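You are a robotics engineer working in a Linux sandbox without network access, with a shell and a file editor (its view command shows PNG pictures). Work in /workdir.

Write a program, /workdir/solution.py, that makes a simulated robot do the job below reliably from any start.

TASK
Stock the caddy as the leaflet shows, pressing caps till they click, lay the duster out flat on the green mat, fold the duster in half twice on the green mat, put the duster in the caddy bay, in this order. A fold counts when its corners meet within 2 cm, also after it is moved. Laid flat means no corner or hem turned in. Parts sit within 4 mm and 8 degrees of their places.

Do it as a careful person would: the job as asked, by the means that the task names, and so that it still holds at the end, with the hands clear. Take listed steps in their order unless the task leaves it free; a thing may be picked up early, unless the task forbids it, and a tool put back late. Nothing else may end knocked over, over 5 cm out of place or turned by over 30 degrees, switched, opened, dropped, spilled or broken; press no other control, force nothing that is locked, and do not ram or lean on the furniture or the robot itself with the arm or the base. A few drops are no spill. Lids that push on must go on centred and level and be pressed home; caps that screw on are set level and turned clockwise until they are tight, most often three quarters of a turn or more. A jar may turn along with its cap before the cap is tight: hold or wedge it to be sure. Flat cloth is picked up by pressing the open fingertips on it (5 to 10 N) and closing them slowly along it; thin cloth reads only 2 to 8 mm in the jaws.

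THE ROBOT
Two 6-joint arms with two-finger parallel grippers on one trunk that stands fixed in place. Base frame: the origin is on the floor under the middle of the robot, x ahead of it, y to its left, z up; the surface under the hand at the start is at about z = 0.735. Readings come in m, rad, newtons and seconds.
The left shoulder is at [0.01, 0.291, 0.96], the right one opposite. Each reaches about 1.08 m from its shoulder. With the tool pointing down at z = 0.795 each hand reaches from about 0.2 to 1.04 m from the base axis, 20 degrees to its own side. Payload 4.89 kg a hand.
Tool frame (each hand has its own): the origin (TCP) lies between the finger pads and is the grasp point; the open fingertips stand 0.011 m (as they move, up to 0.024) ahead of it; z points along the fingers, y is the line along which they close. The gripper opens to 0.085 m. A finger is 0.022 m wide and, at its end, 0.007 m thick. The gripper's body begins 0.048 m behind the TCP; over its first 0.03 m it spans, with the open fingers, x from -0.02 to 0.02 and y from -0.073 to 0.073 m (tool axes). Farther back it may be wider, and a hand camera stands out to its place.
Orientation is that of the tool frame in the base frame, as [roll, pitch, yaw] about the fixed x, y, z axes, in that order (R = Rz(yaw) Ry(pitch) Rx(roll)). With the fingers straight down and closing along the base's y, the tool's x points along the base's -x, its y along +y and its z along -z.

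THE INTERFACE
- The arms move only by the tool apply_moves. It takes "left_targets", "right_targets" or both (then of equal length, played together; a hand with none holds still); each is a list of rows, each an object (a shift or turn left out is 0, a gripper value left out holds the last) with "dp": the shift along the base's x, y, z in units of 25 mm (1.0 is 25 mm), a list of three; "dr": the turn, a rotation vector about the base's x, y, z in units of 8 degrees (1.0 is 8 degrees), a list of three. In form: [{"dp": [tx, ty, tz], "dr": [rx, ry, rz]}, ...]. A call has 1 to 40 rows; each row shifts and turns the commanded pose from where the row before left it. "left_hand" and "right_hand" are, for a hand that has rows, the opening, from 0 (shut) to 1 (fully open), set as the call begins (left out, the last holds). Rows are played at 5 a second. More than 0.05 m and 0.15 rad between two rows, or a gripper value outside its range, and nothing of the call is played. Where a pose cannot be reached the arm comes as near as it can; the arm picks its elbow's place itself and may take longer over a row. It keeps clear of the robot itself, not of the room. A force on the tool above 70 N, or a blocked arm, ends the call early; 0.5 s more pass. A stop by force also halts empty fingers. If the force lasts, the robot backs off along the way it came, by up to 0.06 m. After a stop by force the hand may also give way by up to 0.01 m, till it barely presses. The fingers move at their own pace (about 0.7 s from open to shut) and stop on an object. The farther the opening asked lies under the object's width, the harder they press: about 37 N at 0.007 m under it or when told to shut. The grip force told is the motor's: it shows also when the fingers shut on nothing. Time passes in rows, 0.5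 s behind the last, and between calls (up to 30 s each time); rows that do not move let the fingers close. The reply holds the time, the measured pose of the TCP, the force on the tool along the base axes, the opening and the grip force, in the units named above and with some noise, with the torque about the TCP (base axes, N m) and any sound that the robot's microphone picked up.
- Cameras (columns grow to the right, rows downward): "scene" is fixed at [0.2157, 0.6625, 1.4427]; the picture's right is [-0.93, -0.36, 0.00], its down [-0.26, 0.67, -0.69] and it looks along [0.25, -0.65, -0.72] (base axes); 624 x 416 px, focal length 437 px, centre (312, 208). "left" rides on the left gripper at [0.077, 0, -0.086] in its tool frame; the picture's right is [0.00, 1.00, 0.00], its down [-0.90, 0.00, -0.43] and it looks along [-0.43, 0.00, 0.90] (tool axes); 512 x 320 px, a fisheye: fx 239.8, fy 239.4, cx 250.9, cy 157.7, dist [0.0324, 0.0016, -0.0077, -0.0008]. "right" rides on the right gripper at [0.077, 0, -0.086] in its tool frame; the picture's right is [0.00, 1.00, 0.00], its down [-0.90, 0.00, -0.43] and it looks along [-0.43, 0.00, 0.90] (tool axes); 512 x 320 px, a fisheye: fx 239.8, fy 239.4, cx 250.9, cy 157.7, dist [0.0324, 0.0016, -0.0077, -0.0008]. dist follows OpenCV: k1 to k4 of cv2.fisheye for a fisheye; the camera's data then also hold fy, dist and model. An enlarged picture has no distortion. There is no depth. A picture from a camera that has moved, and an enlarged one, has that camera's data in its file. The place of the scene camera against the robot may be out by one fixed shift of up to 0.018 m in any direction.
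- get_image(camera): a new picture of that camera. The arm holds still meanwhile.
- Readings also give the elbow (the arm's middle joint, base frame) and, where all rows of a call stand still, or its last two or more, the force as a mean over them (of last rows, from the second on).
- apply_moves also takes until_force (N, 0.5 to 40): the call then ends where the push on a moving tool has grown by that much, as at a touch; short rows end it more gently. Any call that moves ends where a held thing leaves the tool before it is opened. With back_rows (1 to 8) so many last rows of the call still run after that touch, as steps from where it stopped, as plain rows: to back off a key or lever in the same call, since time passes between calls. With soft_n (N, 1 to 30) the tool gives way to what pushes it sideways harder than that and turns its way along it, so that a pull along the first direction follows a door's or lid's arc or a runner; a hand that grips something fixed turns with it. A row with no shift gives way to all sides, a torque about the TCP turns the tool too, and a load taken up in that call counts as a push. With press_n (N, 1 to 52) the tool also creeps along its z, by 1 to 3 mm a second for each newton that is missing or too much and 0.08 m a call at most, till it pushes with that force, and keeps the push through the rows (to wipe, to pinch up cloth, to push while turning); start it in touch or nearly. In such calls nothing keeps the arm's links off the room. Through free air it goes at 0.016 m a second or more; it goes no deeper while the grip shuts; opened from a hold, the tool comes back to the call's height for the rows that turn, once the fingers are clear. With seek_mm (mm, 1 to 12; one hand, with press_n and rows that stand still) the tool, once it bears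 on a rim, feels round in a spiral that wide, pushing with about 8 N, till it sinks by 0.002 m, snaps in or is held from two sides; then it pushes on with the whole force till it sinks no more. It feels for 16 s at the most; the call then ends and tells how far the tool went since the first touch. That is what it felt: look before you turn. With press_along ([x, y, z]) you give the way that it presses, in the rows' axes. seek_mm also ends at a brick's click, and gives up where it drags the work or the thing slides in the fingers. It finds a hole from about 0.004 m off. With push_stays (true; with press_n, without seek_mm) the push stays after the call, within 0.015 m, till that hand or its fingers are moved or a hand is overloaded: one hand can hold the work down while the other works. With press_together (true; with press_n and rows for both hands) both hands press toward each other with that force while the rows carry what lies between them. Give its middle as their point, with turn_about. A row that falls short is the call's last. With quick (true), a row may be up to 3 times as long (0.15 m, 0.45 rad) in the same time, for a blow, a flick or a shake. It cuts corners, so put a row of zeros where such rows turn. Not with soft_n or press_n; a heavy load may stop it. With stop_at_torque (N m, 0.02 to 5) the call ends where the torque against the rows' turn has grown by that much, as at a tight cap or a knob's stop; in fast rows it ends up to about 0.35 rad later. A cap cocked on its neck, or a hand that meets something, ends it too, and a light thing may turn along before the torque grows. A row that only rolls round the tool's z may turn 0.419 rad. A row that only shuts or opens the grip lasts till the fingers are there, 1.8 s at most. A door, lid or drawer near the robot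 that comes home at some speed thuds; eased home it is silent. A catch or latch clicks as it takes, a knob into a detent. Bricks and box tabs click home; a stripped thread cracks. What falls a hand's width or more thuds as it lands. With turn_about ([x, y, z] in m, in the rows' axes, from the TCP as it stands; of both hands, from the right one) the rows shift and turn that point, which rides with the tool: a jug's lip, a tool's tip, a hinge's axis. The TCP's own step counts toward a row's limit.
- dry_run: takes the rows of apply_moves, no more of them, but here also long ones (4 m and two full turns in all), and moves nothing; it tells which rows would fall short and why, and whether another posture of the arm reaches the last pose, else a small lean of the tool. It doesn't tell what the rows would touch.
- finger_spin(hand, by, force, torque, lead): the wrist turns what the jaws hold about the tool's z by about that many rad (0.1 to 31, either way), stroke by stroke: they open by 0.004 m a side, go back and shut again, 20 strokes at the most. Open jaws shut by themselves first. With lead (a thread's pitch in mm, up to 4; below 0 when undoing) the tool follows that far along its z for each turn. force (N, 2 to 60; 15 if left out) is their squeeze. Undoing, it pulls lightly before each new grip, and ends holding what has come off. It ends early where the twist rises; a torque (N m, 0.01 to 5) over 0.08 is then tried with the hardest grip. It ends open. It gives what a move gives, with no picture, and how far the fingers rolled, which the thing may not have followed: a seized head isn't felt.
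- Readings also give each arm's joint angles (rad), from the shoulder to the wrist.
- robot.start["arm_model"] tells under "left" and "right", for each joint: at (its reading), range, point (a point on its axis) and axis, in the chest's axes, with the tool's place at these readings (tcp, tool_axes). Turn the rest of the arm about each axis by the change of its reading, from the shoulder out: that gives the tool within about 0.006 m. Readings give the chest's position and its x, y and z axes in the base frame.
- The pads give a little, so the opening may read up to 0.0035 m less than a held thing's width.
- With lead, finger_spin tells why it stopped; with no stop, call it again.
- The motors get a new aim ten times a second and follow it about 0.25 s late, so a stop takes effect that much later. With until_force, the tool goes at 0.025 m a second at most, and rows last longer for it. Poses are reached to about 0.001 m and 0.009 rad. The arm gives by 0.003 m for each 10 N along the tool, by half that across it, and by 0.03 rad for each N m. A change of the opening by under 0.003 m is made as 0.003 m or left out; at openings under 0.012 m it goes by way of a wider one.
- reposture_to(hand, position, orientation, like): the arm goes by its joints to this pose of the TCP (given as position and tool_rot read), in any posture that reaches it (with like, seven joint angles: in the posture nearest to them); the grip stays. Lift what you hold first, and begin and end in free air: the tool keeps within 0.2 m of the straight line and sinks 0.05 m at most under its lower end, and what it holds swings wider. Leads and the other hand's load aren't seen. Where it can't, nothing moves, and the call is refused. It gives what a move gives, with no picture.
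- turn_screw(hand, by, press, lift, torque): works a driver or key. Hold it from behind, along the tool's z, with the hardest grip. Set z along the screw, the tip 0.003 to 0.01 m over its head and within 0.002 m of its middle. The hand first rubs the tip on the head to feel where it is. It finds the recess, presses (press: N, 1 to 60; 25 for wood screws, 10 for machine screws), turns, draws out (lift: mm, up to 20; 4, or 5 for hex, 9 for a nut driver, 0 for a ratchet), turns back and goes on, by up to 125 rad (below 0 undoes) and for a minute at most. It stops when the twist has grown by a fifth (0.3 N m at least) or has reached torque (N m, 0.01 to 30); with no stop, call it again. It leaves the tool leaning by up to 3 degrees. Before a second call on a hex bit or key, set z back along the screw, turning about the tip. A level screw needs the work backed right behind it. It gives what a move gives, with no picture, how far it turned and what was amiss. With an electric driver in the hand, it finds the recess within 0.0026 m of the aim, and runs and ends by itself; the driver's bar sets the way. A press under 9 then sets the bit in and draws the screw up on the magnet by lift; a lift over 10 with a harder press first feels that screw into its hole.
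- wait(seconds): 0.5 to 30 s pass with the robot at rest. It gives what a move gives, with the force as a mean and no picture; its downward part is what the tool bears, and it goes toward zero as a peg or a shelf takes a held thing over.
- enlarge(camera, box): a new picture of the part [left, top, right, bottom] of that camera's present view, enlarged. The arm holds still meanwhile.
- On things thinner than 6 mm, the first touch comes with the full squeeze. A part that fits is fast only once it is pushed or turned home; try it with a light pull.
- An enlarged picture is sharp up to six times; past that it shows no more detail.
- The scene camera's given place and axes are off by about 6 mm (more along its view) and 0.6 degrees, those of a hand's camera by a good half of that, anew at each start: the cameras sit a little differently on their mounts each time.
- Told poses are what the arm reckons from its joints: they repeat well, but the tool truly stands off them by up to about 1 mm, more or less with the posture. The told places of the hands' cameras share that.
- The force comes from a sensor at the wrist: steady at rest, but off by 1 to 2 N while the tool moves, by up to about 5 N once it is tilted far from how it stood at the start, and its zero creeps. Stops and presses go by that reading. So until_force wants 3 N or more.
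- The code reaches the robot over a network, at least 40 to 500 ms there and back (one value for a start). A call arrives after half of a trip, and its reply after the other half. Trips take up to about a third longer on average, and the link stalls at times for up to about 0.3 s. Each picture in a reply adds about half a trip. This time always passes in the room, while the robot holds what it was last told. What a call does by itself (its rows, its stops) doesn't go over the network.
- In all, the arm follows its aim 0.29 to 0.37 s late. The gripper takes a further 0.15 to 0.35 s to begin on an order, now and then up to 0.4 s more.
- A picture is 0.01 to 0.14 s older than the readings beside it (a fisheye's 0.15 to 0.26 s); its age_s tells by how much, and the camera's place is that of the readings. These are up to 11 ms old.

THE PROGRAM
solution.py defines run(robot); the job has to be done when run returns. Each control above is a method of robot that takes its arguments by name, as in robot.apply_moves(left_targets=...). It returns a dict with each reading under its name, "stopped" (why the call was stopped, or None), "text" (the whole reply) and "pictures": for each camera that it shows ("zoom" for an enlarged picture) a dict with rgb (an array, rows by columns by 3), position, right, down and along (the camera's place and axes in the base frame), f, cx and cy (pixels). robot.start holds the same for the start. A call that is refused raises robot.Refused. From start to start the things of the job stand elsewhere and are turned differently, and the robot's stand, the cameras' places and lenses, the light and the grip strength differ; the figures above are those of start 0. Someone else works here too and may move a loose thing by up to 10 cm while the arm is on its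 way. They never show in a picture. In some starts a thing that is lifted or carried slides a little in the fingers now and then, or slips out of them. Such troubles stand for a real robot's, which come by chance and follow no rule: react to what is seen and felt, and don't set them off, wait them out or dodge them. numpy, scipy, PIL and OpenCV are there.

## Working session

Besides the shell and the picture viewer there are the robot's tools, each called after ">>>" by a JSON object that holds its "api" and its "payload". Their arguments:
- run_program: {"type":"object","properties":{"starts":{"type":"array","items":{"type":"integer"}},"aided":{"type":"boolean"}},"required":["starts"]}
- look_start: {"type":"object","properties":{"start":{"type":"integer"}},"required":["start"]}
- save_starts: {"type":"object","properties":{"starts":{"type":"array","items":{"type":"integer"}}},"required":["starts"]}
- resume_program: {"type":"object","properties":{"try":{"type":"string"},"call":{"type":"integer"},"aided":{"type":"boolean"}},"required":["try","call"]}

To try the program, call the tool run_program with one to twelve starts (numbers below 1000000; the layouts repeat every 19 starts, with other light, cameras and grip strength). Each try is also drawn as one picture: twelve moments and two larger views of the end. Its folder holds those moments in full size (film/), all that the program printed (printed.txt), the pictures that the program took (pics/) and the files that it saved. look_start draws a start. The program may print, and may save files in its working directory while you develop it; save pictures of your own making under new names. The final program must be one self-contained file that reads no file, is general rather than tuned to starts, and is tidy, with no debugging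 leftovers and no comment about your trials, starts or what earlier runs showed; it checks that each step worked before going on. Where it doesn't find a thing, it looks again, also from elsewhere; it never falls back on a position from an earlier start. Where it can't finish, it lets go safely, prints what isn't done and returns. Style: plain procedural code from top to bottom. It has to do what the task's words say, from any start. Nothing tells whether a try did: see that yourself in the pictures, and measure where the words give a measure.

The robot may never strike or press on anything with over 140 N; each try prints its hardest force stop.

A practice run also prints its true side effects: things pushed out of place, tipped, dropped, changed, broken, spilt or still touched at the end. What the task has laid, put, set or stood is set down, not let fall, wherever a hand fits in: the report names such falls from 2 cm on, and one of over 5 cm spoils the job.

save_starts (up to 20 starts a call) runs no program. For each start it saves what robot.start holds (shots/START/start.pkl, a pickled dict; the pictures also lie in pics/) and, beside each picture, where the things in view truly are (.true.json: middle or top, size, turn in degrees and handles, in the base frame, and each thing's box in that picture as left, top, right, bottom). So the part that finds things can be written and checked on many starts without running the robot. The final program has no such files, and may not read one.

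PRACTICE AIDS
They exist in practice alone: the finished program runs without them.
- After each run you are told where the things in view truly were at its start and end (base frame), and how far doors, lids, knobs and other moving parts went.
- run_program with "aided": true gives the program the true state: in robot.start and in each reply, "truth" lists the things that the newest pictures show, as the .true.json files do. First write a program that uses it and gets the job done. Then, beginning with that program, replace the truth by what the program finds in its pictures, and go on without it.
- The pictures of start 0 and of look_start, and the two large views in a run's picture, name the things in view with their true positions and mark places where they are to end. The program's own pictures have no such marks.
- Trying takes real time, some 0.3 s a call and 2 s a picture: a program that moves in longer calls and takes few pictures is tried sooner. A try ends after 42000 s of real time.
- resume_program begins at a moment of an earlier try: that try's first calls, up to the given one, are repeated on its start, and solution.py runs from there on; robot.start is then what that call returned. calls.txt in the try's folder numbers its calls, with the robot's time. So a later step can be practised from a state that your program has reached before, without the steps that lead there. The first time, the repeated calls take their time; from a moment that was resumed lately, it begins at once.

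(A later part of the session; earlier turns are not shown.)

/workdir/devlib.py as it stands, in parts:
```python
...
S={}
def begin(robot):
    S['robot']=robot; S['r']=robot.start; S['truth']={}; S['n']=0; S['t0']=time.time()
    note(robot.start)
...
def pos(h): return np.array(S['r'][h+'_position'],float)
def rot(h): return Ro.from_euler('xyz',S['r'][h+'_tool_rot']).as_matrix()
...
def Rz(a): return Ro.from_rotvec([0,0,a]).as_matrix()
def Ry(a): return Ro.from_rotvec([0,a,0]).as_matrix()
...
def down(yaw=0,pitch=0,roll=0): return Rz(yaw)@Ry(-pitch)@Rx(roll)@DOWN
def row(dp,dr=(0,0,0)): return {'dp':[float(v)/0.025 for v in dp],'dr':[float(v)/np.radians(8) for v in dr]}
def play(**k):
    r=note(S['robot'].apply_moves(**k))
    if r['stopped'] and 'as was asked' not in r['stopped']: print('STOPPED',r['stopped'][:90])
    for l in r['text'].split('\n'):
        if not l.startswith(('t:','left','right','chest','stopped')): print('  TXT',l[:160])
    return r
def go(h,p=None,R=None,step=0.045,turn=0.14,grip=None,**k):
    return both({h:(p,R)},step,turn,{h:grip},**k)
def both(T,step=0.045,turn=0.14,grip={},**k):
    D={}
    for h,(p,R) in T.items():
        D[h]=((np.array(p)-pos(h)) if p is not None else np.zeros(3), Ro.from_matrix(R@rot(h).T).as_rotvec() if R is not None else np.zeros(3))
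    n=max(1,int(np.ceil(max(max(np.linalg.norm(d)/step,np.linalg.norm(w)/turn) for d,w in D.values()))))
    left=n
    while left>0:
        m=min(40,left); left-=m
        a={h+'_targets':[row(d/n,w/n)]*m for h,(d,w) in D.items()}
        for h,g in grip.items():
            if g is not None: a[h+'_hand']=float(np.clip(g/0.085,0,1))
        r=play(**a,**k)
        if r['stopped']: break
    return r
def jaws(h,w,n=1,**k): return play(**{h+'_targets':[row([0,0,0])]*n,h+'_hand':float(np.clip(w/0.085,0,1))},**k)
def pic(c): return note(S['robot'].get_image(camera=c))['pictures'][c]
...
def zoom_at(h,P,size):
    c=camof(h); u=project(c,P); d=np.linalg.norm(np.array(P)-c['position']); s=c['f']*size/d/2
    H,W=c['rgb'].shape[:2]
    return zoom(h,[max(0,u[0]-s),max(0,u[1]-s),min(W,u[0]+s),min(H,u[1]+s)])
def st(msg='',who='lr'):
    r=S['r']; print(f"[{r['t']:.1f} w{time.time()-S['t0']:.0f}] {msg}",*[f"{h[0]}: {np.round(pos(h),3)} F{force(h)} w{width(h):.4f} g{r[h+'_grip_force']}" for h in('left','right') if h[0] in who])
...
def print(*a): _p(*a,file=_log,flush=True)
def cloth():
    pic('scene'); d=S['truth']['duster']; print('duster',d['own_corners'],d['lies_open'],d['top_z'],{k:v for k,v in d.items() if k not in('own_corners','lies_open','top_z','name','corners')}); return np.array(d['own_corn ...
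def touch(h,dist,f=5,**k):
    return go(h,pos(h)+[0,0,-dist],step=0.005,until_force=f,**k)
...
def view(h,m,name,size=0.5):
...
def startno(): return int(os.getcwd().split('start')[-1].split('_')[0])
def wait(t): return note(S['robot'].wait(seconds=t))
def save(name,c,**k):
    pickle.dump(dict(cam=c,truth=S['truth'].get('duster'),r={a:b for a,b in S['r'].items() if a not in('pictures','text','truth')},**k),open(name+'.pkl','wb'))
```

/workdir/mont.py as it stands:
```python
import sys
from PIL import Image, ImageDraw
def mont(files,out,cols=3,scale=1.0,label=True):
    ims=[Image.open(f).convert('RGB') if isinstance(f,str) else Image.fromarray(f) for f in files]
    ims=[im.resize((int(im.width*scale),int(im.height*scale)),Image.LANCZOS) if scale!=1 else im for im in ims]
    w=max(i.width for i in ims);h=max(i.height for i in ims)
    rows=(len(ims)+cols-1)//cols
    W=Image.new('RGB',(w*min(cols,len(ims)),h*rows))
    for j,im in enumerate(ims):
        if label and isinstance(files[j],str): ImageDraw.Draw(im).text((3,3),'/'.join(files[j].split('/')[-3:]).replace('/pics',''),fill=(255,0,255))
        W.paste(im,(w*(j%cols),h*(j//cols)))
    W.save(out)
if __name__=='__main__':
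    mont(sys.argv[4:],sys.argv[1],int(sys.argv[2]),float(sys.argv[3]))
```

>>> {"api": "run_program", "payload": {"starts": [0,1,18,14], "aided": true}}

```text
start 0: the program ran to its end; ended at 69 s after 49 calls; force stops 0; side effects: none; picture: runs/007_start0/film.png
truly, at the start (base frame, m): cleaning caddy middle [0.417, -0.156, 0.748], turned -88.0 degrees; cleaner bottle middle [0.706, -0.31, 0.779], turned -120.0 degrees; swab tube middle [0.391, -0.35, 0.77], turned -94.0 degrees; dusting brush middle [0.513, -0.306, 0.775], turned -5.0 degrees; air blower middle [0.398, -0.481, 0.787], turned 50.0 degrees; bottle cap middle [0.591, -0.359, 0.747], turned 0.0 degrees; tube cap middle [0.521, -0.357, 0.745], turned -156.0 degrees; brush cap middle [0.323, -0.324, 0.749], turned 140.0 degrees; duster middle [0.694, -0.178, 0.755], its own corners [[0.612, -0.231, 0.739], [0.607, -0.146, 0.741], [0.744, -0.201, 0.755], [0.746, -0.27, 0.736]], 21% lying open; green mat top [0.458, 0.171, 0.737], turned -86.0 degrees; caddy bay top [0.393, -0.156, 0.741], turned -88.0 degrees; radio housing middle [0.563, -0.574, 0.795], turned -86.0 degrees; short antenna middle [0.628, -0.499, 0.784], turned 94.0 degrees; channel knob middle [0.46, -0.531, 0.745], turned 94.0 degrees; antenna holder middle [0.628, -0.499, 0.747], turned -86.0 degrees; volume knob middle [0.435, -0.612, 0.743], turned 94.0 degrees
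truly, at the end (base frame, m): cleaning caddy middle [0.417, -0.156, 0.748], turned -88.0 degrees; cleaner bottle middle [0.706, -0.31, 0.779], turned -120.0 degrees; swab tube middle [0.391, -0.35, 0.77], turned -94.0 degrees; dusting brush middle [0.513, -0.306, 0.775], turned -5.0 degrees; air blower middle [0.398, -0.481, 0.787], turned 50.0 degrees; bottle cap middle [0.591, -0.359, 0.747], turned 0.0 degrees; tube cap middle [0.521, -0.357, 0.745], turned -156.0 degrees; brush cap middle [0.323, -0.324, 0.749], turned 140.0 degrees; duster middle [0.437, 0.077, 0.753], its own corners [[0.387, -0.053, 0.739], [0.399, 0.049, 0.739], [0.386, 0.223, 0.738], [0.488, 0.004, 0.763]], 29% lying open; green mat top [0.458, 0.171, 0.737], turned -86.0 degrees; caddy bay top [0.393, -0.156, 0.741], turned -88.0 degrees

start 1: the program crashed; ended at 45 s after 28 calls; force stops 0; side effects: duster is still touched; picture: runs/007_start1/film.png
truly, at the start (base frame, m): cleaning caddy middle [0.565, -0.132, 0.748], turned -87.0 degrees; cleaner bottle middle [0.499, -0.41, 0.779], turned -176.0 degrees; swab tube middle [0.617, -0.461, 0.77], turned 43.0 degrees; dusting brush middle [0.84, -0.267, 0.775], turned -11.0 degrees; air blower middle [0.647, -0.348, 0.787], turned -141.0 degrees; bottle cap middle [0.498, -0.324, 0.747], turned 63.0 degrees; tube cap middle [0.708, -0.272, 0.745], turned 56.0 degrees; brush cap middle [0.674, -0.422, 0.749], turned -103.0 degrees; duster middle [0.831, -0.123, 0.755], its own corners [[0.77, -0.166, 0.736], [0.747, -0.094, 0.756], [0.919, -0.096, 0.736], [0.895, -0.179, 0.743]], 23% lying open; green mat top [0.624, 0.196, 0.737], turned -87.0 degrees; caddy bay top [0.541, -0.134, 0.741], turned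 -87.0 degrees; channel knob middle [0.615, -0.505, 0.745], turned 93.0 degrees; radio housing middle [0.717, -0.55, 0.795], turned -87.0 degrees; short antenna middle [0.784, -0.477, 0.784], turned 93.0 degrees; volume knob middle [0.589, -0.587, 0.743], turned 93.0 degrees; leaflet middle [0.954, 0.188, 0.868], turned -86.0 degrees
truly, at the end (base frame, m): cleaning caddy middle [0.565, -0.132, 0.748], turned -87.0 degrees; cleaner bottle middle [0.499, -0.41, 0.779], turned -176.0 degrees; swab tube middle [0.617, -0.461, 0.77], turned 43.0 degrees; dusting brush middle [0.84, -0.267, 0.775], turned -11.0 degrees; air blower middle [0.647, -0.348, 0.787], turned -141.0 degrees; bottle cap middle [0.498, -0.324, 0.747], turned 63.0 degrees; tube cap middle [0.708, -0.272, 0.745], turned 56.0 degrees; brush cap middle [0.674, -0.422, 0.749], turned -103.0 degrees; duster middle [0.599, 0.153, 0.852], its own corners [[0.619, 0.124, 0.769], [0.578, 0.212, 0.983], [0.601, 0.236, 0.809], [0.652, 0.085, 0.738]], 16% lying open; green mat top [0.624, 0.196, 0.737], turned -87.0 degrees; caddy bay top [0.541, -0.134, 0.741], turned -87.0 degrees; red tape gun middle [0.578, 0.508, 0.764], turned 13.0 degrees; leaflet middle [0.954, 0.188, 0.868], turned -86.0 degrees
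Traceback (most recent call last):
  File "solution.py", line 24, in run
    save(f'a{k}',zoom_at('right',pos('left')-up*0.27,0.36)); print(k,S['truth']['duster']['own_corners'])
                 ~~~~~~~^^^^^^^^^^^^^^^^^^^^^^^^^^^^^^^^^^
  File "/workdir/devlib.py", line 64, in zoom_at
    return zoom(h,[max(0,u[0]-s),max(0,u[1]-s),min(W,u[0]+s),min(H,u[1]+s)])
  File "/workdir/devlib.py", line 46, in zoom
    def zoom(c,box): return note(S['robot'].enlarge(camera=c,box=[float(b) for b in box]))['pictures']['zoom']
                                 ~~~~~~~~~~~~~~~~~~^^^^^^^^^^^^^^^^^^^^^^^^^^^^^^^^^^^^^^
Refused: -8.049545643282414 is not a number from 0 to 320

start 18: the program ran to its end; ended at 84 s after 49 calls; force stops 0; side effects: none; picture: runs/007_start18/film.png
truly, at the start (base frame, m): cleaning caddy middle [0.57, -0.133, 0.748], turned -93.0 degrees; cleaner bottle middle [0.715, -0.275, 0.779], turned 90.0 degrees; swab tube middle [0.502, -0.428, 0.77], turned -87.0 degrees; dusting brush middle [0.557, -0.375, 0.775], turned 169.0 degrees; air blower middle [0.439, -0.301, 0.787], turned 75.0 degrees; bottle cap middle [0.619, -0.276, 0.747], turned -73.0 degrees; tube cap middle [0.701, -0.411, 0.745], turned -121.0 degrees; brush cap middle [0.628, -0.396, 0.749], turned 127.0 degrees; duster middle [0.822, -0.19, 0.757], its own corners [[0.784, -0.228, 0.736], [0.737, -0.176, 0.743], [0.84, -0.208, 0.796], [0.877, -0.29, 0.736]], 20% lying open; green mat top [0.653, 0.189, 0.737], turned -93.0 degrees; caddy bay top [0.545, -0.132, 0.741], turned -93.0 degrees; radio housing middle [0.672, -0.563, 0.795], turned -93.0 degrees; short antenna middle [0.745, -0.496, 0.784], turned 87.0 degrees; channel knob middle [0.575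, -0.508, 0.745], turned 87.0 degrees; volume knob middle [0.541, -0.587, 0.743], turned 87.0 degrees; antenna holder middle [0.745, -0.496, 0.747], turned -93.0 degrees
truly, at the end (base frame, m): cleaning caddy middle [0.57, -0.133, 0.748], turned -93.0 degrees; cleaner bottle middle [0.715, -0.275, 0.779], turned 90.0 degrees; swab tube middle [0.502, -0.428, 0.77], turned -87.0 degrees; dusting brush middle [0.557, -0.375, 0.775], turned 169.0 degrees; air blower middle [0.439, -0.301, 0.787], turned 75.0 degrees; bottle cap middle [0.619, -0.276, 0.747], turned -73.0 degrees; tube cap middle [0.701, -0.411, 0.745], turned -121.0 degrees; brush cap middle [0.628, -0.396, 0.749], turned 127.0 degrees; duster middle [0.626, 0.088, 0.756], its own corners [[0.579, 0.002, 0.745], [0.606, 0.146, 0.738], [0.616, 0.119, 0.81], [0.743, 0.017, 0.738]], 23% lying open; green mat top [0.653, 0.189, 0.737], turned -93.0 degrees; caddy bay top [0.545, -0.132, 0.741], turned -93.0 degrees

start 14: the program ran to its end; ended at 95 s after 49 calls; force stops 0; side effects: duster is still touched; picture: runs/007_start14/film.png
truly, at the start (base frame, m): cleaning caddy middle [0.534, 0.063, 0.749], turned 19.0 degrees; cleaner bottle middle [0.713, -0.251, 0.779], turned -138.0 degrees; swab tube middle [0.533, -0.123, 0.77], turned -13.0 degrees; dusting brush middle [0.603, -0.288, 0.775], turned 60.0 degrees; air blower middle [0.459, -0.228, 0.787], turned -78.0 degrees; bottle cap middle [0.647, -0.16, 0.747], turned -66.0 degrees; tube cap middle [0.443, -0.14, 0.745], turned -32.0 degrees; brush cap middle [0.673, -0.327, 0.749], turned -81.0 degrees; duster middle [0.798, -0.026, 0.752], its own corners [[0.732, -0.074, 0.736], [0.708, 0.011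, 0.744], [0.853, -0.033, 0.736], [0.829, -0.119, 0.736]], 24% lying open; green mat top [0.603, 0.316, 0.737], turned -88.0 degrees; caddy bay top [0.542, 0.04, 0.742], turned 19.0 degrees; leaflet middle [0.931, 0.306, 0.868], turned -90.0 degrees; channel knob middle [0.578, -0.385, 0.745], turned 92.0 degrees; radio housing middle [0.679, -0.433, 0.795], turned -88.0 degrees; short antenna middle [0.747, -0.361, 0.784], turned 92.0 degrees; antenna holder middle [0.747, -0.361, 0.747], turned -88.0 degrees
truly, at the end (base frame, m): cleaning caddy middle [0.534, 0.063, 0.749], turned 19.0 degrees; cleaner bottle middle [0.713, -0.251, 0.779], turned -138.0 degrees; swab tube middle [0.533, -0.123, 0.77], turned -13.0 degrees; dusting brush middle [0.603, -0.288, 0.775], turned 60.0 degrees; air blower middle [0.459, -0.228, 0.787], turned -78.0 degrees; bottle cap middle [0.647, -0.16, 0.747], turned -66.0 degrees; tube cap middle [0.443, -0.14, 0.745], turned -32.0 degrees; brush cap middle [0.673, -0.327, 0.749], turned -81.0 degrees; duster middle [0.566, 0.31, 1.111], its own corners [[0.51, 0.296, 1.034], [0.602, 0.297, 1.291], [0.546, 0.258, 1.056], [0.61, 0.334, 0.923]], 14% lying open; green mat top [0.603, 0.316, 0.737], turned -88.0 degrees; caddy bay top [0.542, 0.04, 0.742], turned 19.0 degrees
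```

```bash
cd /workdir; cut -c1-220 runs/007_start0/log.txt; for d in runs/007_start{1,18,14}; do echo $d; grep -E "STOP|TXT|took|hang A|^0 " $d/log.txt | cut -c1-190; done
cat > hv.py <<'E'
import sys,pickle,glob,numpy as np,cv2
sys.path.insert(0,'/workdir')
from mont import mont
def project(c,P):
    d=np.asarray(P,float)-c['position']; x,y,z=d@c['right'],d@c['down'],d@c['along']
    return np.stack([c['cx']+c['f']*x/z,c['cy']+c['f']*y/z],-1)
ims=[]
for f in sys.argv[4:]:
    d=pickle.load(open(f,'rb')); im=d['cam']['rgb'].copy()
    if d['truth']:
        for p in project(d['cam'],d['truth']['own_corners']): cv2.circle(im,(int(p[0]),int(p[1])),9,(255,0,0),1)
    ims.append(np.ascontiguousarray(im[::-1,::-1][:,106:406]))
mont(ims,sys.argv[1],int(sys.argv[2]),float(sys.argv[3]))
E
python3 hv.py v/a.png 8 0.75 runs/007*/a?.pkl
```

```text
left hand would fall short: row 1 (row 1: joint 3 at its end (1 is at the shoulder); short by 0.197 m and 0.0 rad; no clear posture reaches the last pose from here)
{'stopped': None, 'text': 'every row is in reach', 'every row is in reach': '', 'truth': [{'name': 'cleaning caddy', 'centre': [0.417, -0.156, 0.748], 'size': [0.202, 0.251, 0.026], 'yaw': -88.0, 'tilt': 0, 'foot_top_z':
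[10.5 w52] closed r: [ 0.695 -0.178  0.765] F[-0.7 -1.1  6.8] w0.0060 g22.9
[19.9 w124] hang l: [0.382 0.234 1.008] F[ 0.2  1.3 -1.3] w0.0852 g0.0 r: [0.438 0.091 1.329] F[2.7 3.1 0.3] w0.0048 g37.0
duster [[0.417, 0.035, 1.23], [0.43, 0.173, 1.108], [0.493, 0.149, 1.356], [0.521, 0.114, 1.278]] 0.13 1.361 {'centre': [0.453, 0.133, 1.275]}
[29.7 w208] took A l: [0.394 0.218 1.003] F[-0.7  2.5 -0.7] w0.0000 g27.6 r: [0.438 0.091 1.192] F[2.5 3.3 1. ] w0.0048 g37.1
duster [[0.417, 0.035, 1.093], [0.429, 0.173, 0.971], [0.493, 0.149, 1.219], [0.521, 0.114, 1.141]] 0.13 1.223 {'centre': [0.453, 0.133, 1.137]}
[32.8 w234] swap l: [0.438 0.191 1.26 ] F[-0.4  0.2  0.3] w0.0000 g26.5 r: [0.418 0.032 1.159] F[3.  4.  0.2] w0.0048 g36.8
duster [[0.398, -0.025, 1.061], [0.409, 0.115, 0.939], [0.472, 0.09, 1.186], [0.501, 0.055, 1.109]] 0.13 1.191 {'centre': [0.433, 0.074, 1.105]}
[40.7 w258] hang A l: [0.438 0.152 1.29 ] F[-0.1  1.  -0.2] w0.0000 g27.2 r: [ 0.354 -0.03   1.02 ] F[2.5 5.  2.2] w0.0849 g0.0
0 [[0.387, -0.053, 0.739], [0.399, 0.049, 0.739], [0.386, 0.223, 0.738], [0.488, 0.004, 0.763]]
1 [[0.387, -0.053, 0.739], [0.399, 0.049, 0.739], [0.386, 0.223, 0.738], [0.488, 0.004, 0.763]]
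2 [[0.387, -0.053, 0.739], [0.399, 0.049, 0.739], [0.386, 0.223, 0.738], [0.488, 0.004, 0.763]]
3 [[0.387, -0.053, 0.739], [0.399, 0.049, 0.739], [0.386, 0.223, 0.738], [0.488, 0.004, 0.763]]
4 [[0.387, -0.053, 0.739], [0.399, 0.049, 0.739], [0.386, 0.223, 0.738], [0.488, 0.004, 0.763]]
5 [[0.387, -0.053, 0.739], [0.399, 0.049, 0.739], [0.386, 0.223, 0.738], [0.488, 0.004, 0.763]]
6 [[0.387, -0.053, 0.739], [0.399, 0.049, 0.739], [0.386, 0.223, 0.738], [0.488, 0.004, 0.763]]
7 [[0.387, -0.053, 0.739], [0.399, 0.049, 0.739], [0.386, 0.223, 0.738], [0.488, 0.004, 0.763]]
[68.4 w296]  l: [0.438 0.153 1.29 ] F[-0.5 -0.6  0.1] w0.0000 g27.0 r: [ 0.354 -0.03   1.02 ] F[2.6 4.4 2.1] w0.0849 g0.0
runs/007_start1
[36.8 w220] took A l: [0.588 0.197 0.987] F[-2.9  3.5 -0.7] w0.0019 g8.2 r: [0.604 0.116 1.212] F[-1.8 -0.3  0.8] w0.0031 g11.2
[44.2 w259] hang A l: [0.588 0.197 0.988] F[-2.8  3.2 -1. ] w0.0019 g8.2 r: [0.597 0.104 1.196] F[-1.5 -0.3  1.2] w0.0853 g0.1
runs/007_start18
[35.0 w208] took A l: [0.572 0.276 0.986] F[ 0.6 -1.5 -1. ] w0.0000 g34.6 r: [0.632 0.11  1.196] F[ 0.6 -0.9 -0.4] w0.0041 g42.8
[49.8 w268] hang A l: [0.632 0.169 1.29 ] F[0.3 0.6 0.4] w0.0000 g34.6 r: [ 0.549 -0.012  1.02 ] F[ 1.  -0.5  0. ] w0.0851 g0.1
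0 [[0.579, 0.002, 0.745], [0.606, 0.146, 0.738], [0.616, 0.119, 0.81], [0.743, 0.017, 0.738]]
runs/007_start14
[39.7 w250] took A l: [0.565 0.332 0.987] F[-1.6 -1.3  3.4] w0.0020 g21.2 r: [0.583 0.236 1.203] F[-0.8 -0.6 -0.9] w0.0043 g21.0
[55.1 w332] hang A l: [0.583 0.296 1.29 ] F[-0.5  0.5 -0.5] w0.0020 g20.7 r: [0.498 0.116 1.02 ] F[-0.7 -1.4 -0.6] w0.0847 g0.0
0 [[0.601, 0.224, 1.036], [0.584, 0.311, 1.289], [0.627, 0.279, 1.053], [0.539, 0.313, 0.923]]
```

```bash
cd /workdir; python3 hv.py v/a.png 8 0.75 runs/007_start14/a?.pkl; python3 mont.py v/b.png 3 0.7 runs/007_start1/film/0[6-9]*.png runs/007_start0/film/0[45]*.png
```

```text
(no output)
```

View /workdir/v/a.png

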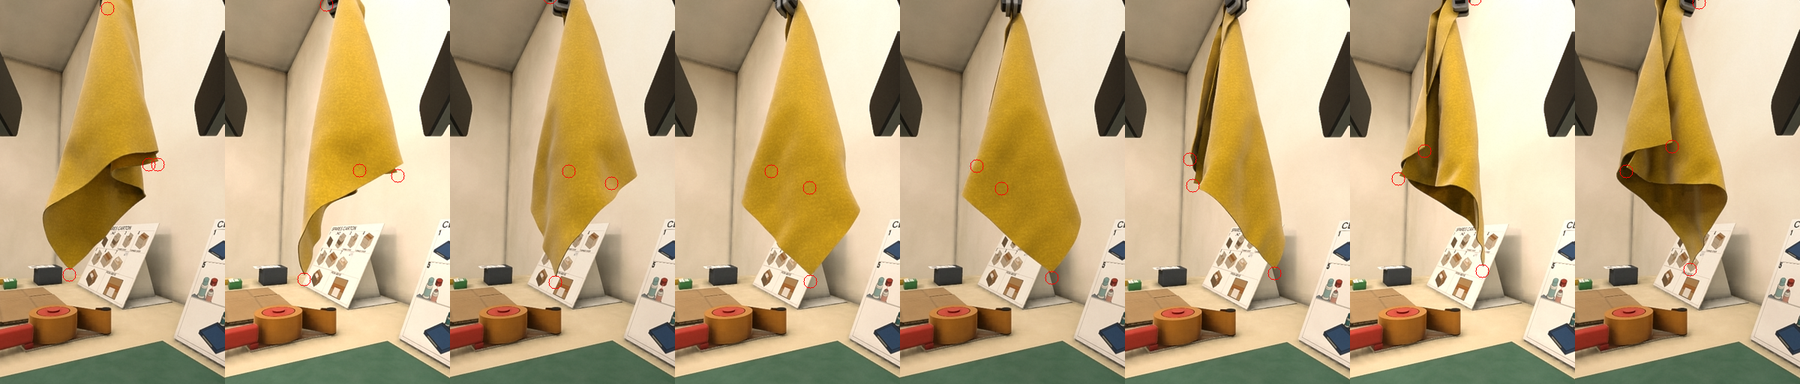

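View /workdir/v/b.png

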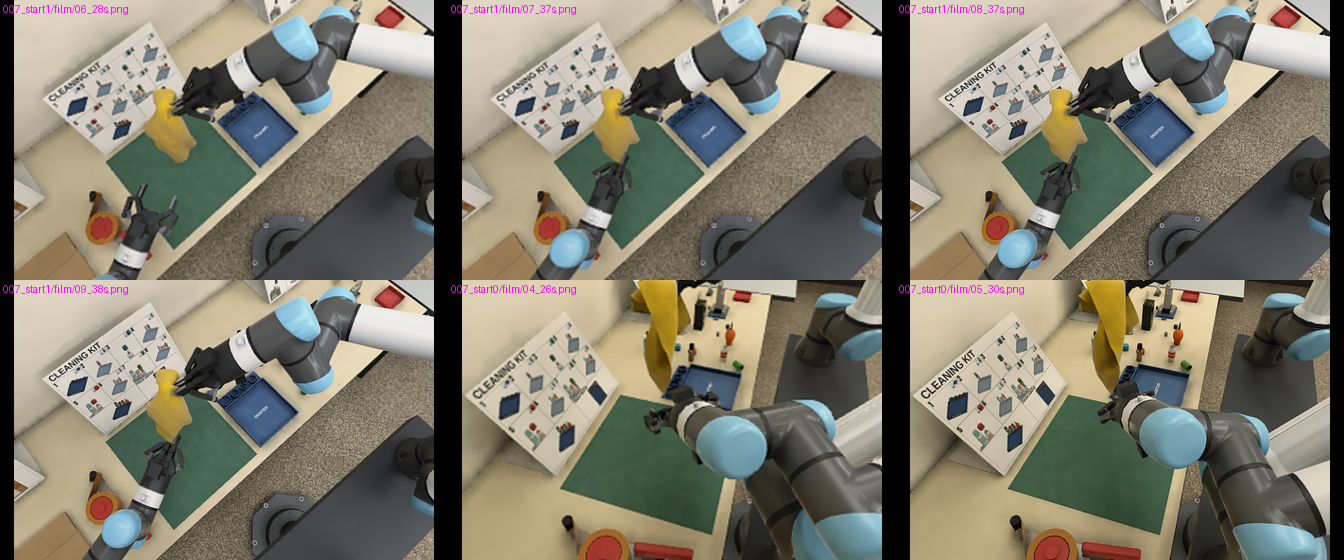

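```bash
cd /workdir; python3 - <<'E'
s=open('devlib.py').read()
s=s.replace("if not l.startswith(('t:','left','right','chest','stopped')): print('  TXT',l[:160])","if not l.startswith(('t:','left_','right_','chest','stopped','left joints allow','right joints allow')): print('  TXT',l[:200])")
open('devlib.py','w').write(s)
E
cat > solution.py <<'E'
import sys; sys.path.insert(0,'/workdir')
from devlib import *
def run(robot):
    begin(robot); r=np.radians
    h='left' if startno()%2==0 else 'right'; sg=1 if h=='left' else -1; o='right' if h=='left' else 'left'
    pitch=90 if (startno()//19)<2 else 70
    both({h:([0.55,0.2*sg,1.1],down()),o:([0.4,-0.7*sg,1.15],down())})
    for x in (0.45,0.55,0.65):
      for y in (-0.3,-0.15,0.0,0.15,0.3):
        s=f'{h} p{pitch} x{x} y{y}: '
        for yaw in (-100,-80,-60,-45,-30,-15,0,20):
            R=down(r(yaw*sg),r(pitch)); d=np.array([x,y*sg,1.0])-pos(h); w=Ro.from_matrix(R@rot(h).T).as_rotvec()
            t=robot.dry_run(**{h+'_targets':[row(d/14,w/14)]*14})['text']
            s+= ' ok ' if 'every row' in t else ' '+t.split('(row')[1].split(':')[1][:14].strip().replace(' ','_')
            if 'every row' not in t: S.setdefault('why',set()).add(t.split('(row')[1].split(':')[1].split(';')[0])
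        print(s)
    print(S['why'])
E
```

```text
(no output)
```

>>> {"api": "run_program", "payload": {"starts": [0,19]}}

```text
start 0: the program ran to its end; ended at 19 s after 121 calls; force stops 0; side effects: none; picture: runs/008_start0/film.png
truly, at the start (base frame, m): cleaning caddy middle [0.417, -0.156, 0.748], turned -88.0 degrees; cleaner bottle middle [0.706, -0.31, 0.779], turned -120.0 degrees; swab tube middle [0.391, -0.35, 0.77], turned -94.0 degrees; dusting brush middle [0.513, -0.306, 0.775], turned -5.0 degrees; air blower middle [0.398, -0.481, 0.787], turned 50.0 degrees; bottle cap middle [0.591, -0.359, 0.747], turned 0.0 degrees; tube cap middle [0.521, -0.357, 0.745], turned -156.0 degrees; brush cap middle [0.323, -0.324, 0.749], turned 140.0 degrees; duster middle [0.694, -0.178, 0.755], its own corners [[0.612, -0.231, 0.739], [0.607, -0.146, 0.741], [0.744, -0.201, 0.755], [0.746, -0.27, 0.736]], 21% lying open; green mat top [0.458, 0.171, 0.737], turned -86.0 degrees; caddy bay top [0.393, -0.156, 0.741], turned -88.0 degrees; radio housing middle [0.563, -0.574, 0.795], turned -86.0 degrees; short antenna middle [0.628, -0.499, 0.784], turned 94.0 degrees; channel knob middle [0.46, -0.531, 0.745], turned 94.0 degrees; antenna holder middle [0.628, -0.499, 0.747], turned -86.0 degrees; volume knob middle [0.435, -0.612, 0.743], turned 94.0 degrees
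truly, at the end (base frame, m): cleaning caddy middle [0.417, -0.156, 0.748], turned -88.0 degrees; cleaner bottle middle [0.706, -0.31, 0.779], turned -120.0 degrees; swab tube middle [0.391, -0.35, 0.77], turned -94.0 degrees; dusting brush middle [0.513, -0.306, 0.775], turned -5.0 degrees; air blower middle [0.398, -0.481, 0.787], turned 50.0 degrees; bottle cap middle [0.591, -0.359, 0.747], turned 0.0 degrees; tube cap middle [0.521, -0.357, 0.745], turned -156.0 degrees; brush cap middle [0.323, -0.324, 0.749], turned 140.0 degrees; duster middle [0.694, -0.178, 0.755], its own corners [[0.612, -0.231, 0.739], [0.607, -0.146, 0.741], [0.744, -0.201, 0.755], [0.746, -0.27, 0.736]], 21% lying open; green mat top [0.458, 0.171, 0.737], turned -86.0 degrees; caddy bay top [0.393, -0.156, 0.741], turned -88.0 degrees; leaflet middle [0.796, 0.153, 0.868], turned -86.0 degrees; radio housing middle [0.563, -0.574, 0.795], turned -86.0 degrees; volume knob middle [0.435, -0.612, 0.743], turned 94.0 degrees; channel knob middle [0.46, -0.531, 0.745], turned 94.0 degrees

start 19: the program ran to its end; ended at 42 s after 121 calls; force stops 0; side effects: none; picture: runs/008_start19/film.png
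truly, at the start (base frame, m): cleaning caddy middle [0.417, -0.156, 0.748], turned -88.0 degrees; cleaner bottle middle [0.706, -0.31, 0.779], turned -120.0 degrees; swab tube middle [0.391, -0.35, 0.77], turned -94.0 degrees; dusting brush middle [0.513, -0.306, 0.775], turned -5.0 degrees; air blower middle [0.398, -0.481, 0.787], turned 50.0 degrees; bottle cap middle [0.591, -0.359, 0.747], turned 0.0 degrees; tube cap middle [0.521, -0.357, 0.745], turned -156.0 degrees; brush cap middle [0.323, -0.324, 0.749], turned 140.0 degrees; duster middle [0.694, -0.178, 0.755], its own corners [[0.612, -0.231, 0.739], [0.607, -0.146, 0.741], [0.744, -0.201, 0.755], [0.746, -0.27, 0.736]], 21% lying open; green mat top [0.458, 0.171, 0.737], turned -86.0 degrees; caddy bay top [0.393, -0.156, 0.741], turned -88.0 degrees; leaflet middle [0.796, 0.153, 0.868], turned -86.0 degrees; radio housing middle [0.563, -0.574, 0.795], turned -86.0 degrees; short antenna middle [0.628, -0.499, 0.784], turned 94.0 degrees; channel knob middle [0.46, -0.531, 0.745], turned 94.0 degrees; antenna holder middle [0.628, -0.499, 0.747], turned -86.0 degrees
truly, at the end (base frame, m): cleaning caddy middle [0.417, -0.156, 0.748], turned -88.0 degrees; cleaner bottle middle [0.706, -0.31, 0.779], turned -120.0 degrees; swab tube middle [0.391, -0.35, 0.77], turned -94.0 degrees; dusting brush middle [0.513, -0.306, 0.775], turned -5.0 degrees; air blower middle [0.398, -0.481, 0.787], turned 50.0 degrees; bottle cap middle [0.591, -0.359, 0.747], turned 0.0 degrees; tube cap middle [0.521, -0.357, 0.745], turned -156.0 degrees; brush cap middle [0.323, -0.324, 0.749], turned 140.0 degrees; duster middle [0.694, -0.178, 0.755], its own corners [[0.612, -0.231, 0.739], [0.607, -0.146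, 0.741], [0.744, -0.201, 0.755], [0.746, -0.27, 0.736]], 21% lying open; green mat top [0.458, 0.171, 0.737], turned -86.0 degrees; caddy bay top [0.393, -0.156, 0.741], turned -88.0 degrees; spares carton back top flap middle [0.47, 0.738, 0.747], turned to 0.0 degrees (shut 90.0, open 0.0); spares carton right top flap middle [0.468, 0.703, 0.74], turned to -0.0 degrees (shut 90.0, open 0.0); red tape gun middle [0.407, 0.482, 0.764], turned 14.0 degrees; short antenna middle [0.628, -0.499, 0.784], turned 94.0 degrees
truly, parts that move: spares carton back top flap turns from 90 (shut) to 0 (open) degrees: 0 at the start, 0 to 0 on the way, 0 at the end; spares carton right top flap turns from 90 (shut) to 0 (open) degrees: -0 at the start, -0 to -0 on the way, -0 at the end
```

```bash
cd /workdir; cat runs/008*/log.txt
```

```text
left p90 x0.45 y-0.3:  ok  ok  ok  ok  ok  the_arm_would the_arm_would the_arm_would
left p90 x0.45 y-0.15:  ok  ok  ok  ok  ok  ok  ok  the_arm_would
left p90 x0.45 y0.0:  ok  ok  ok  ok  ok  ok  ok  the_arm_would
left p90 x0.45 y0.15:  ok  ok  ok  joint_4_at_it joint_4_at_it joint_4_at_it ok  the_arm_would
left p90 x0.45 y0.3:  joint_6_at_it ok  ok  the_arm_would the_arm_would the_arm_would the_arm_would joint_4_at_it
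left p90 x0.55 y-0.3:  ok  ok  ok  ok  ok  ok  the_arm_would the_arm_would
left p90 x0.55 y-0.15:  ok  ok  ok  ok  ok  ok  ok  the_arm_would
left p90 x0.55 y0.0:  ok  ok  ok  ok  ok  ok  ok  the_arm_would
left p90 x0.55 y0.15:  ok  the_arm_can't ok  ok  ok  ok  ok  ok 
left p90 x0.55 y0.3:  joint_6_at_it ok  the_arm_can't ok  ok  ok  ok  ok 
left p90 x0.65 y-0.3:  ok  ok  ok  ok  ok  ok  ok  the_arm_would
left p90 x0.65 y-0.15:  ok  ok  ok  ok  ok  ok  ok  ok 
left p90 x0.65 y0.0:  ok  ok  ok  ok  ok  ok  ok  ok 
left p90 x0.65 y0.15:  ok  ok  ok  ok  ok  ok  ok  ok 
left p90 x0.65 y0.3:  ok  ok  ok  ok  ok  ok  ok  ok 
{" the arm would meet the robot's body", ' the arm would meet the other arm', ' joint 6 at its end (1 is at the shoulder)', " the arm can't take that pose from this posture", ' joint 4 at its end (1 is at the shoulder)'}
right p90 x0.45 y-0.3:  ok  ok  ok  ok  ok  the_arm_would the_arm_would the_arm_would
right p90 x0.45 y-0.15:  ok  ok  ok  ok  ok  ok  ok  the_arm_would
right p90 x0.45 y0.0:  ok  ok  ok  ok  ok  ok  ok  the_arm_would
right p90 x0.45 y0.15:  ok  ok  ok  joint_4_at_it joint_4_at_it joint_4_at_it ok  the_arm_would
right p90 x0.45 y0.3:  joint_6_at_it ok  ok  the_arm_would the_arm_would the_arm_would the_arm_would joint_4_at_it
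right p90 x0.55 y-0.3:  ok  ok  ok  ok  ok  ok  the_arm_would the_arm_would
right p90 x0.55 y-0.15:  ok  ok  ok  ok  ok  ok  ok  the_arm_would
right p90 x0.55 y0.0:  ok  ok  ok  ok  ok  ok  ok  the_arm_would
right p90 x0.55 y0.15:  ok  the_arm_can't ok  ok  ok  ok  ok  ok 
right p90 x0.55 y0.3:  joint_6_at_it ok  the_arm_can't ok  ok  joint_4_at_it ok  ok 
right p90 x0.65 y-0.3:  ok  ok  ok  ok  ok  ok  ok  the_arm_would
right p90 x0.65 y-0.15:  ok  ok  ok  ok  ok  ok  ok  ok 
right p90 x0.65 y0.0:  ok  ok  ok  ok  ok  ok  ok  ok 
right p90 x0.65 y0.15:  ok  ok  ok  ok  ok  ok  ok  ok 
right p90 x0.65 y0.3:  joint_6_at_it ok  ok  ok  ok  ok  ok  ok 
{' joint 4 at its end (1 is at the shoulder)', ' the arm would meet the other arm', ' joint 6 at its end (1 is at the shoulder)', " the arm can't take that pose from this posture", " the arm would meet the robot's body"}
```

```bash
cd /workdir
cat > solution.py <<'E'
import sys; sys.path.insert(0,'/workdir')
from devlib import *
def run(robot):
    begin(robot); rng=np.random.default_rng(startno())
    T=dict(S['truth']); m=np.array(T['green mat']['top'])
    c=np.array(T['duster']['centre'])+rng.uniform(-0.03,0.03,3); r=np.radians
    H=np.array([0.56,0.05,1.33])
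    aL=r(-68); dL=np.array([np.cos(aL),np.sin(aL),0]); aR=r(65); dR=np.array([np.cos(aR),np.sin(aR),0])
    both({'left':([H[0]-0.24*dL[0],H[1]-0.24*dL[1],1.10],down(aL,r(65))),'right':([c[0],c[1],0.88],down())},grip={'right':0.025})
    go('right',[c[0],c[1],0.79]); touch('right',0.05); jaws('right',0,4); st('closed','r')
    go('right',[c[0]-0.05,c[1],1.2],down(r(20),r(20)),step=0.035)
    go('right',H,down(aR,r(55)),step=0.03); wait(1); st('hang')
    save('x0',zoom_at('left',H-up*0.24,0.36))
    K=np.array(S['truth']['duster']['own_corners']); iA=np.argmin(K[:,2]); A=K[iA]
    G=np.array([H[0],H[1],1.07])
    both({'right':(pos('right')+G-A,None),'left':(G-dL*0.1+up*0.015,down(aL,r(88)))},step=0.02); save('x1',pic('left'))
    A=np.array(S['truth']['duster']['own_corners'][iA])
    go('left',A+up*0.015+dL*0.003,step=0.02); jaws('left',0,4); st('took A'); save('x2',pic('left'))
    both({'left':(H+[0,0.06,-0.12],down(aL,r(50))),'right':(H+[-0.02,-0.08,-0.05],None)},step=0.03)
    both({'left':(H+[0,0.04,0],down(aL,0)),'right':(H+[-0.03,-0.08,-0.12],None)},step=0.03)
    jaws('right',0.085,3)
    both({'left':(H+[0,0.04,0],down(r(-90),0)),'right':([H[0]-0.24*dR[0],H[1]+0.04-0.24*dR[1],1.15],down(aR,r(62)))},step=0.025); wait(1); st('hang A')
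    for k in range(7):
        save(f'a{k}',zoom_at('right',pos('left')-up*0.22,0.40))
        if k<6: go('left',None,Rz(r(30))@rot('left'),turn=0.1)
    K=np.array(S['truth']['duster']['own_corners'])-pos('left'); print(K)
    iB=max([(iA+1)%4,(iA+3)%4],key=lambda i:np.hypot(*K[i,:2]))
    turn=(aR+np.pi-np.arctan2(K[iB,1],K[iB,0])+np.pi)%(2*np.pi)-np.pi
    j=S['r']['left_joint angles'][6]
    if j+turn>3.0: turn-=2*np.pi
    if j+turn<-3.0: turn+=2*np.pi
    print('turn',turn,j)
    n=int(abs(turn)/0.14)+1
    for k in range(0,n,40): play(left_targets=[row([0,0,0],[0,0,turn/n])]*min(40,n-k))
    B=pos('left')+Rz(turn)@K[iB]
    go('right',B-dR*0.08+up*0.012,down(aR,r(88)),step=0.03,grip=0.06); save('b0',pic('right'))
    B=np.array(S['truth']['duster']['own_corners'][iB])
    go('right',B+dR*0.008+up*0.012,step=0.02); save('b1',pic('right')); jaws('right',0,4); st('took B'); save('b2',pic('right'))
    d=np.linalg.norm(pos('left')-pos('right')); print('span',d)
    j=S['r']['left_joint angles'][6]; turn=-j-1.2
    n=int(abs(turn)/0.14)+1
    both({'right':(pos('left')+[0,-0.2,-0.1],down(r(80),r(50)))},step=0.03)
    for k in range(0,n,40): play(left_targets=[row([0,0,0],[0,0,turn/n])]*min(40,n-k))
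    e=np.array([0,d/2,0]); M=np.array([m[0],m[1]+0.01,0])
    both({'left':(M+e+[-0.1,0,1.15],down(r(-90),r(25))),'right':(M-e+[-0.1,0,1.15],down(r(90),r(30)))},step=0.03); st('spread'); cloth()
    both({'left':(M+e+[-0.19,0,1.04],None),'right':(M-e+[-0.19,0,1.04],None)},step=0.02); cloth()
    both({'left':(M+e+[0.13,0,0.775],Ry(r(25))@rot('left')),'right':(M-e+[0.13,0,0.775],Ry(r(25))@rot('right'))},step=0.02); st('laid'); cloth()
    play(left_targets=[row([0,0,0])]*3,right_targets=[row([0,0,0])]*3,left_hand=0.4,right_hand=0.4)
    both({'left':(pos('left')+[0.02,0.02,0.1],None),'right':(pos('right')+[0.02,-0.02,0.1],None)},step=0.03)
    view('left',m,'1'); st()
E
```

```text
(no output)
```

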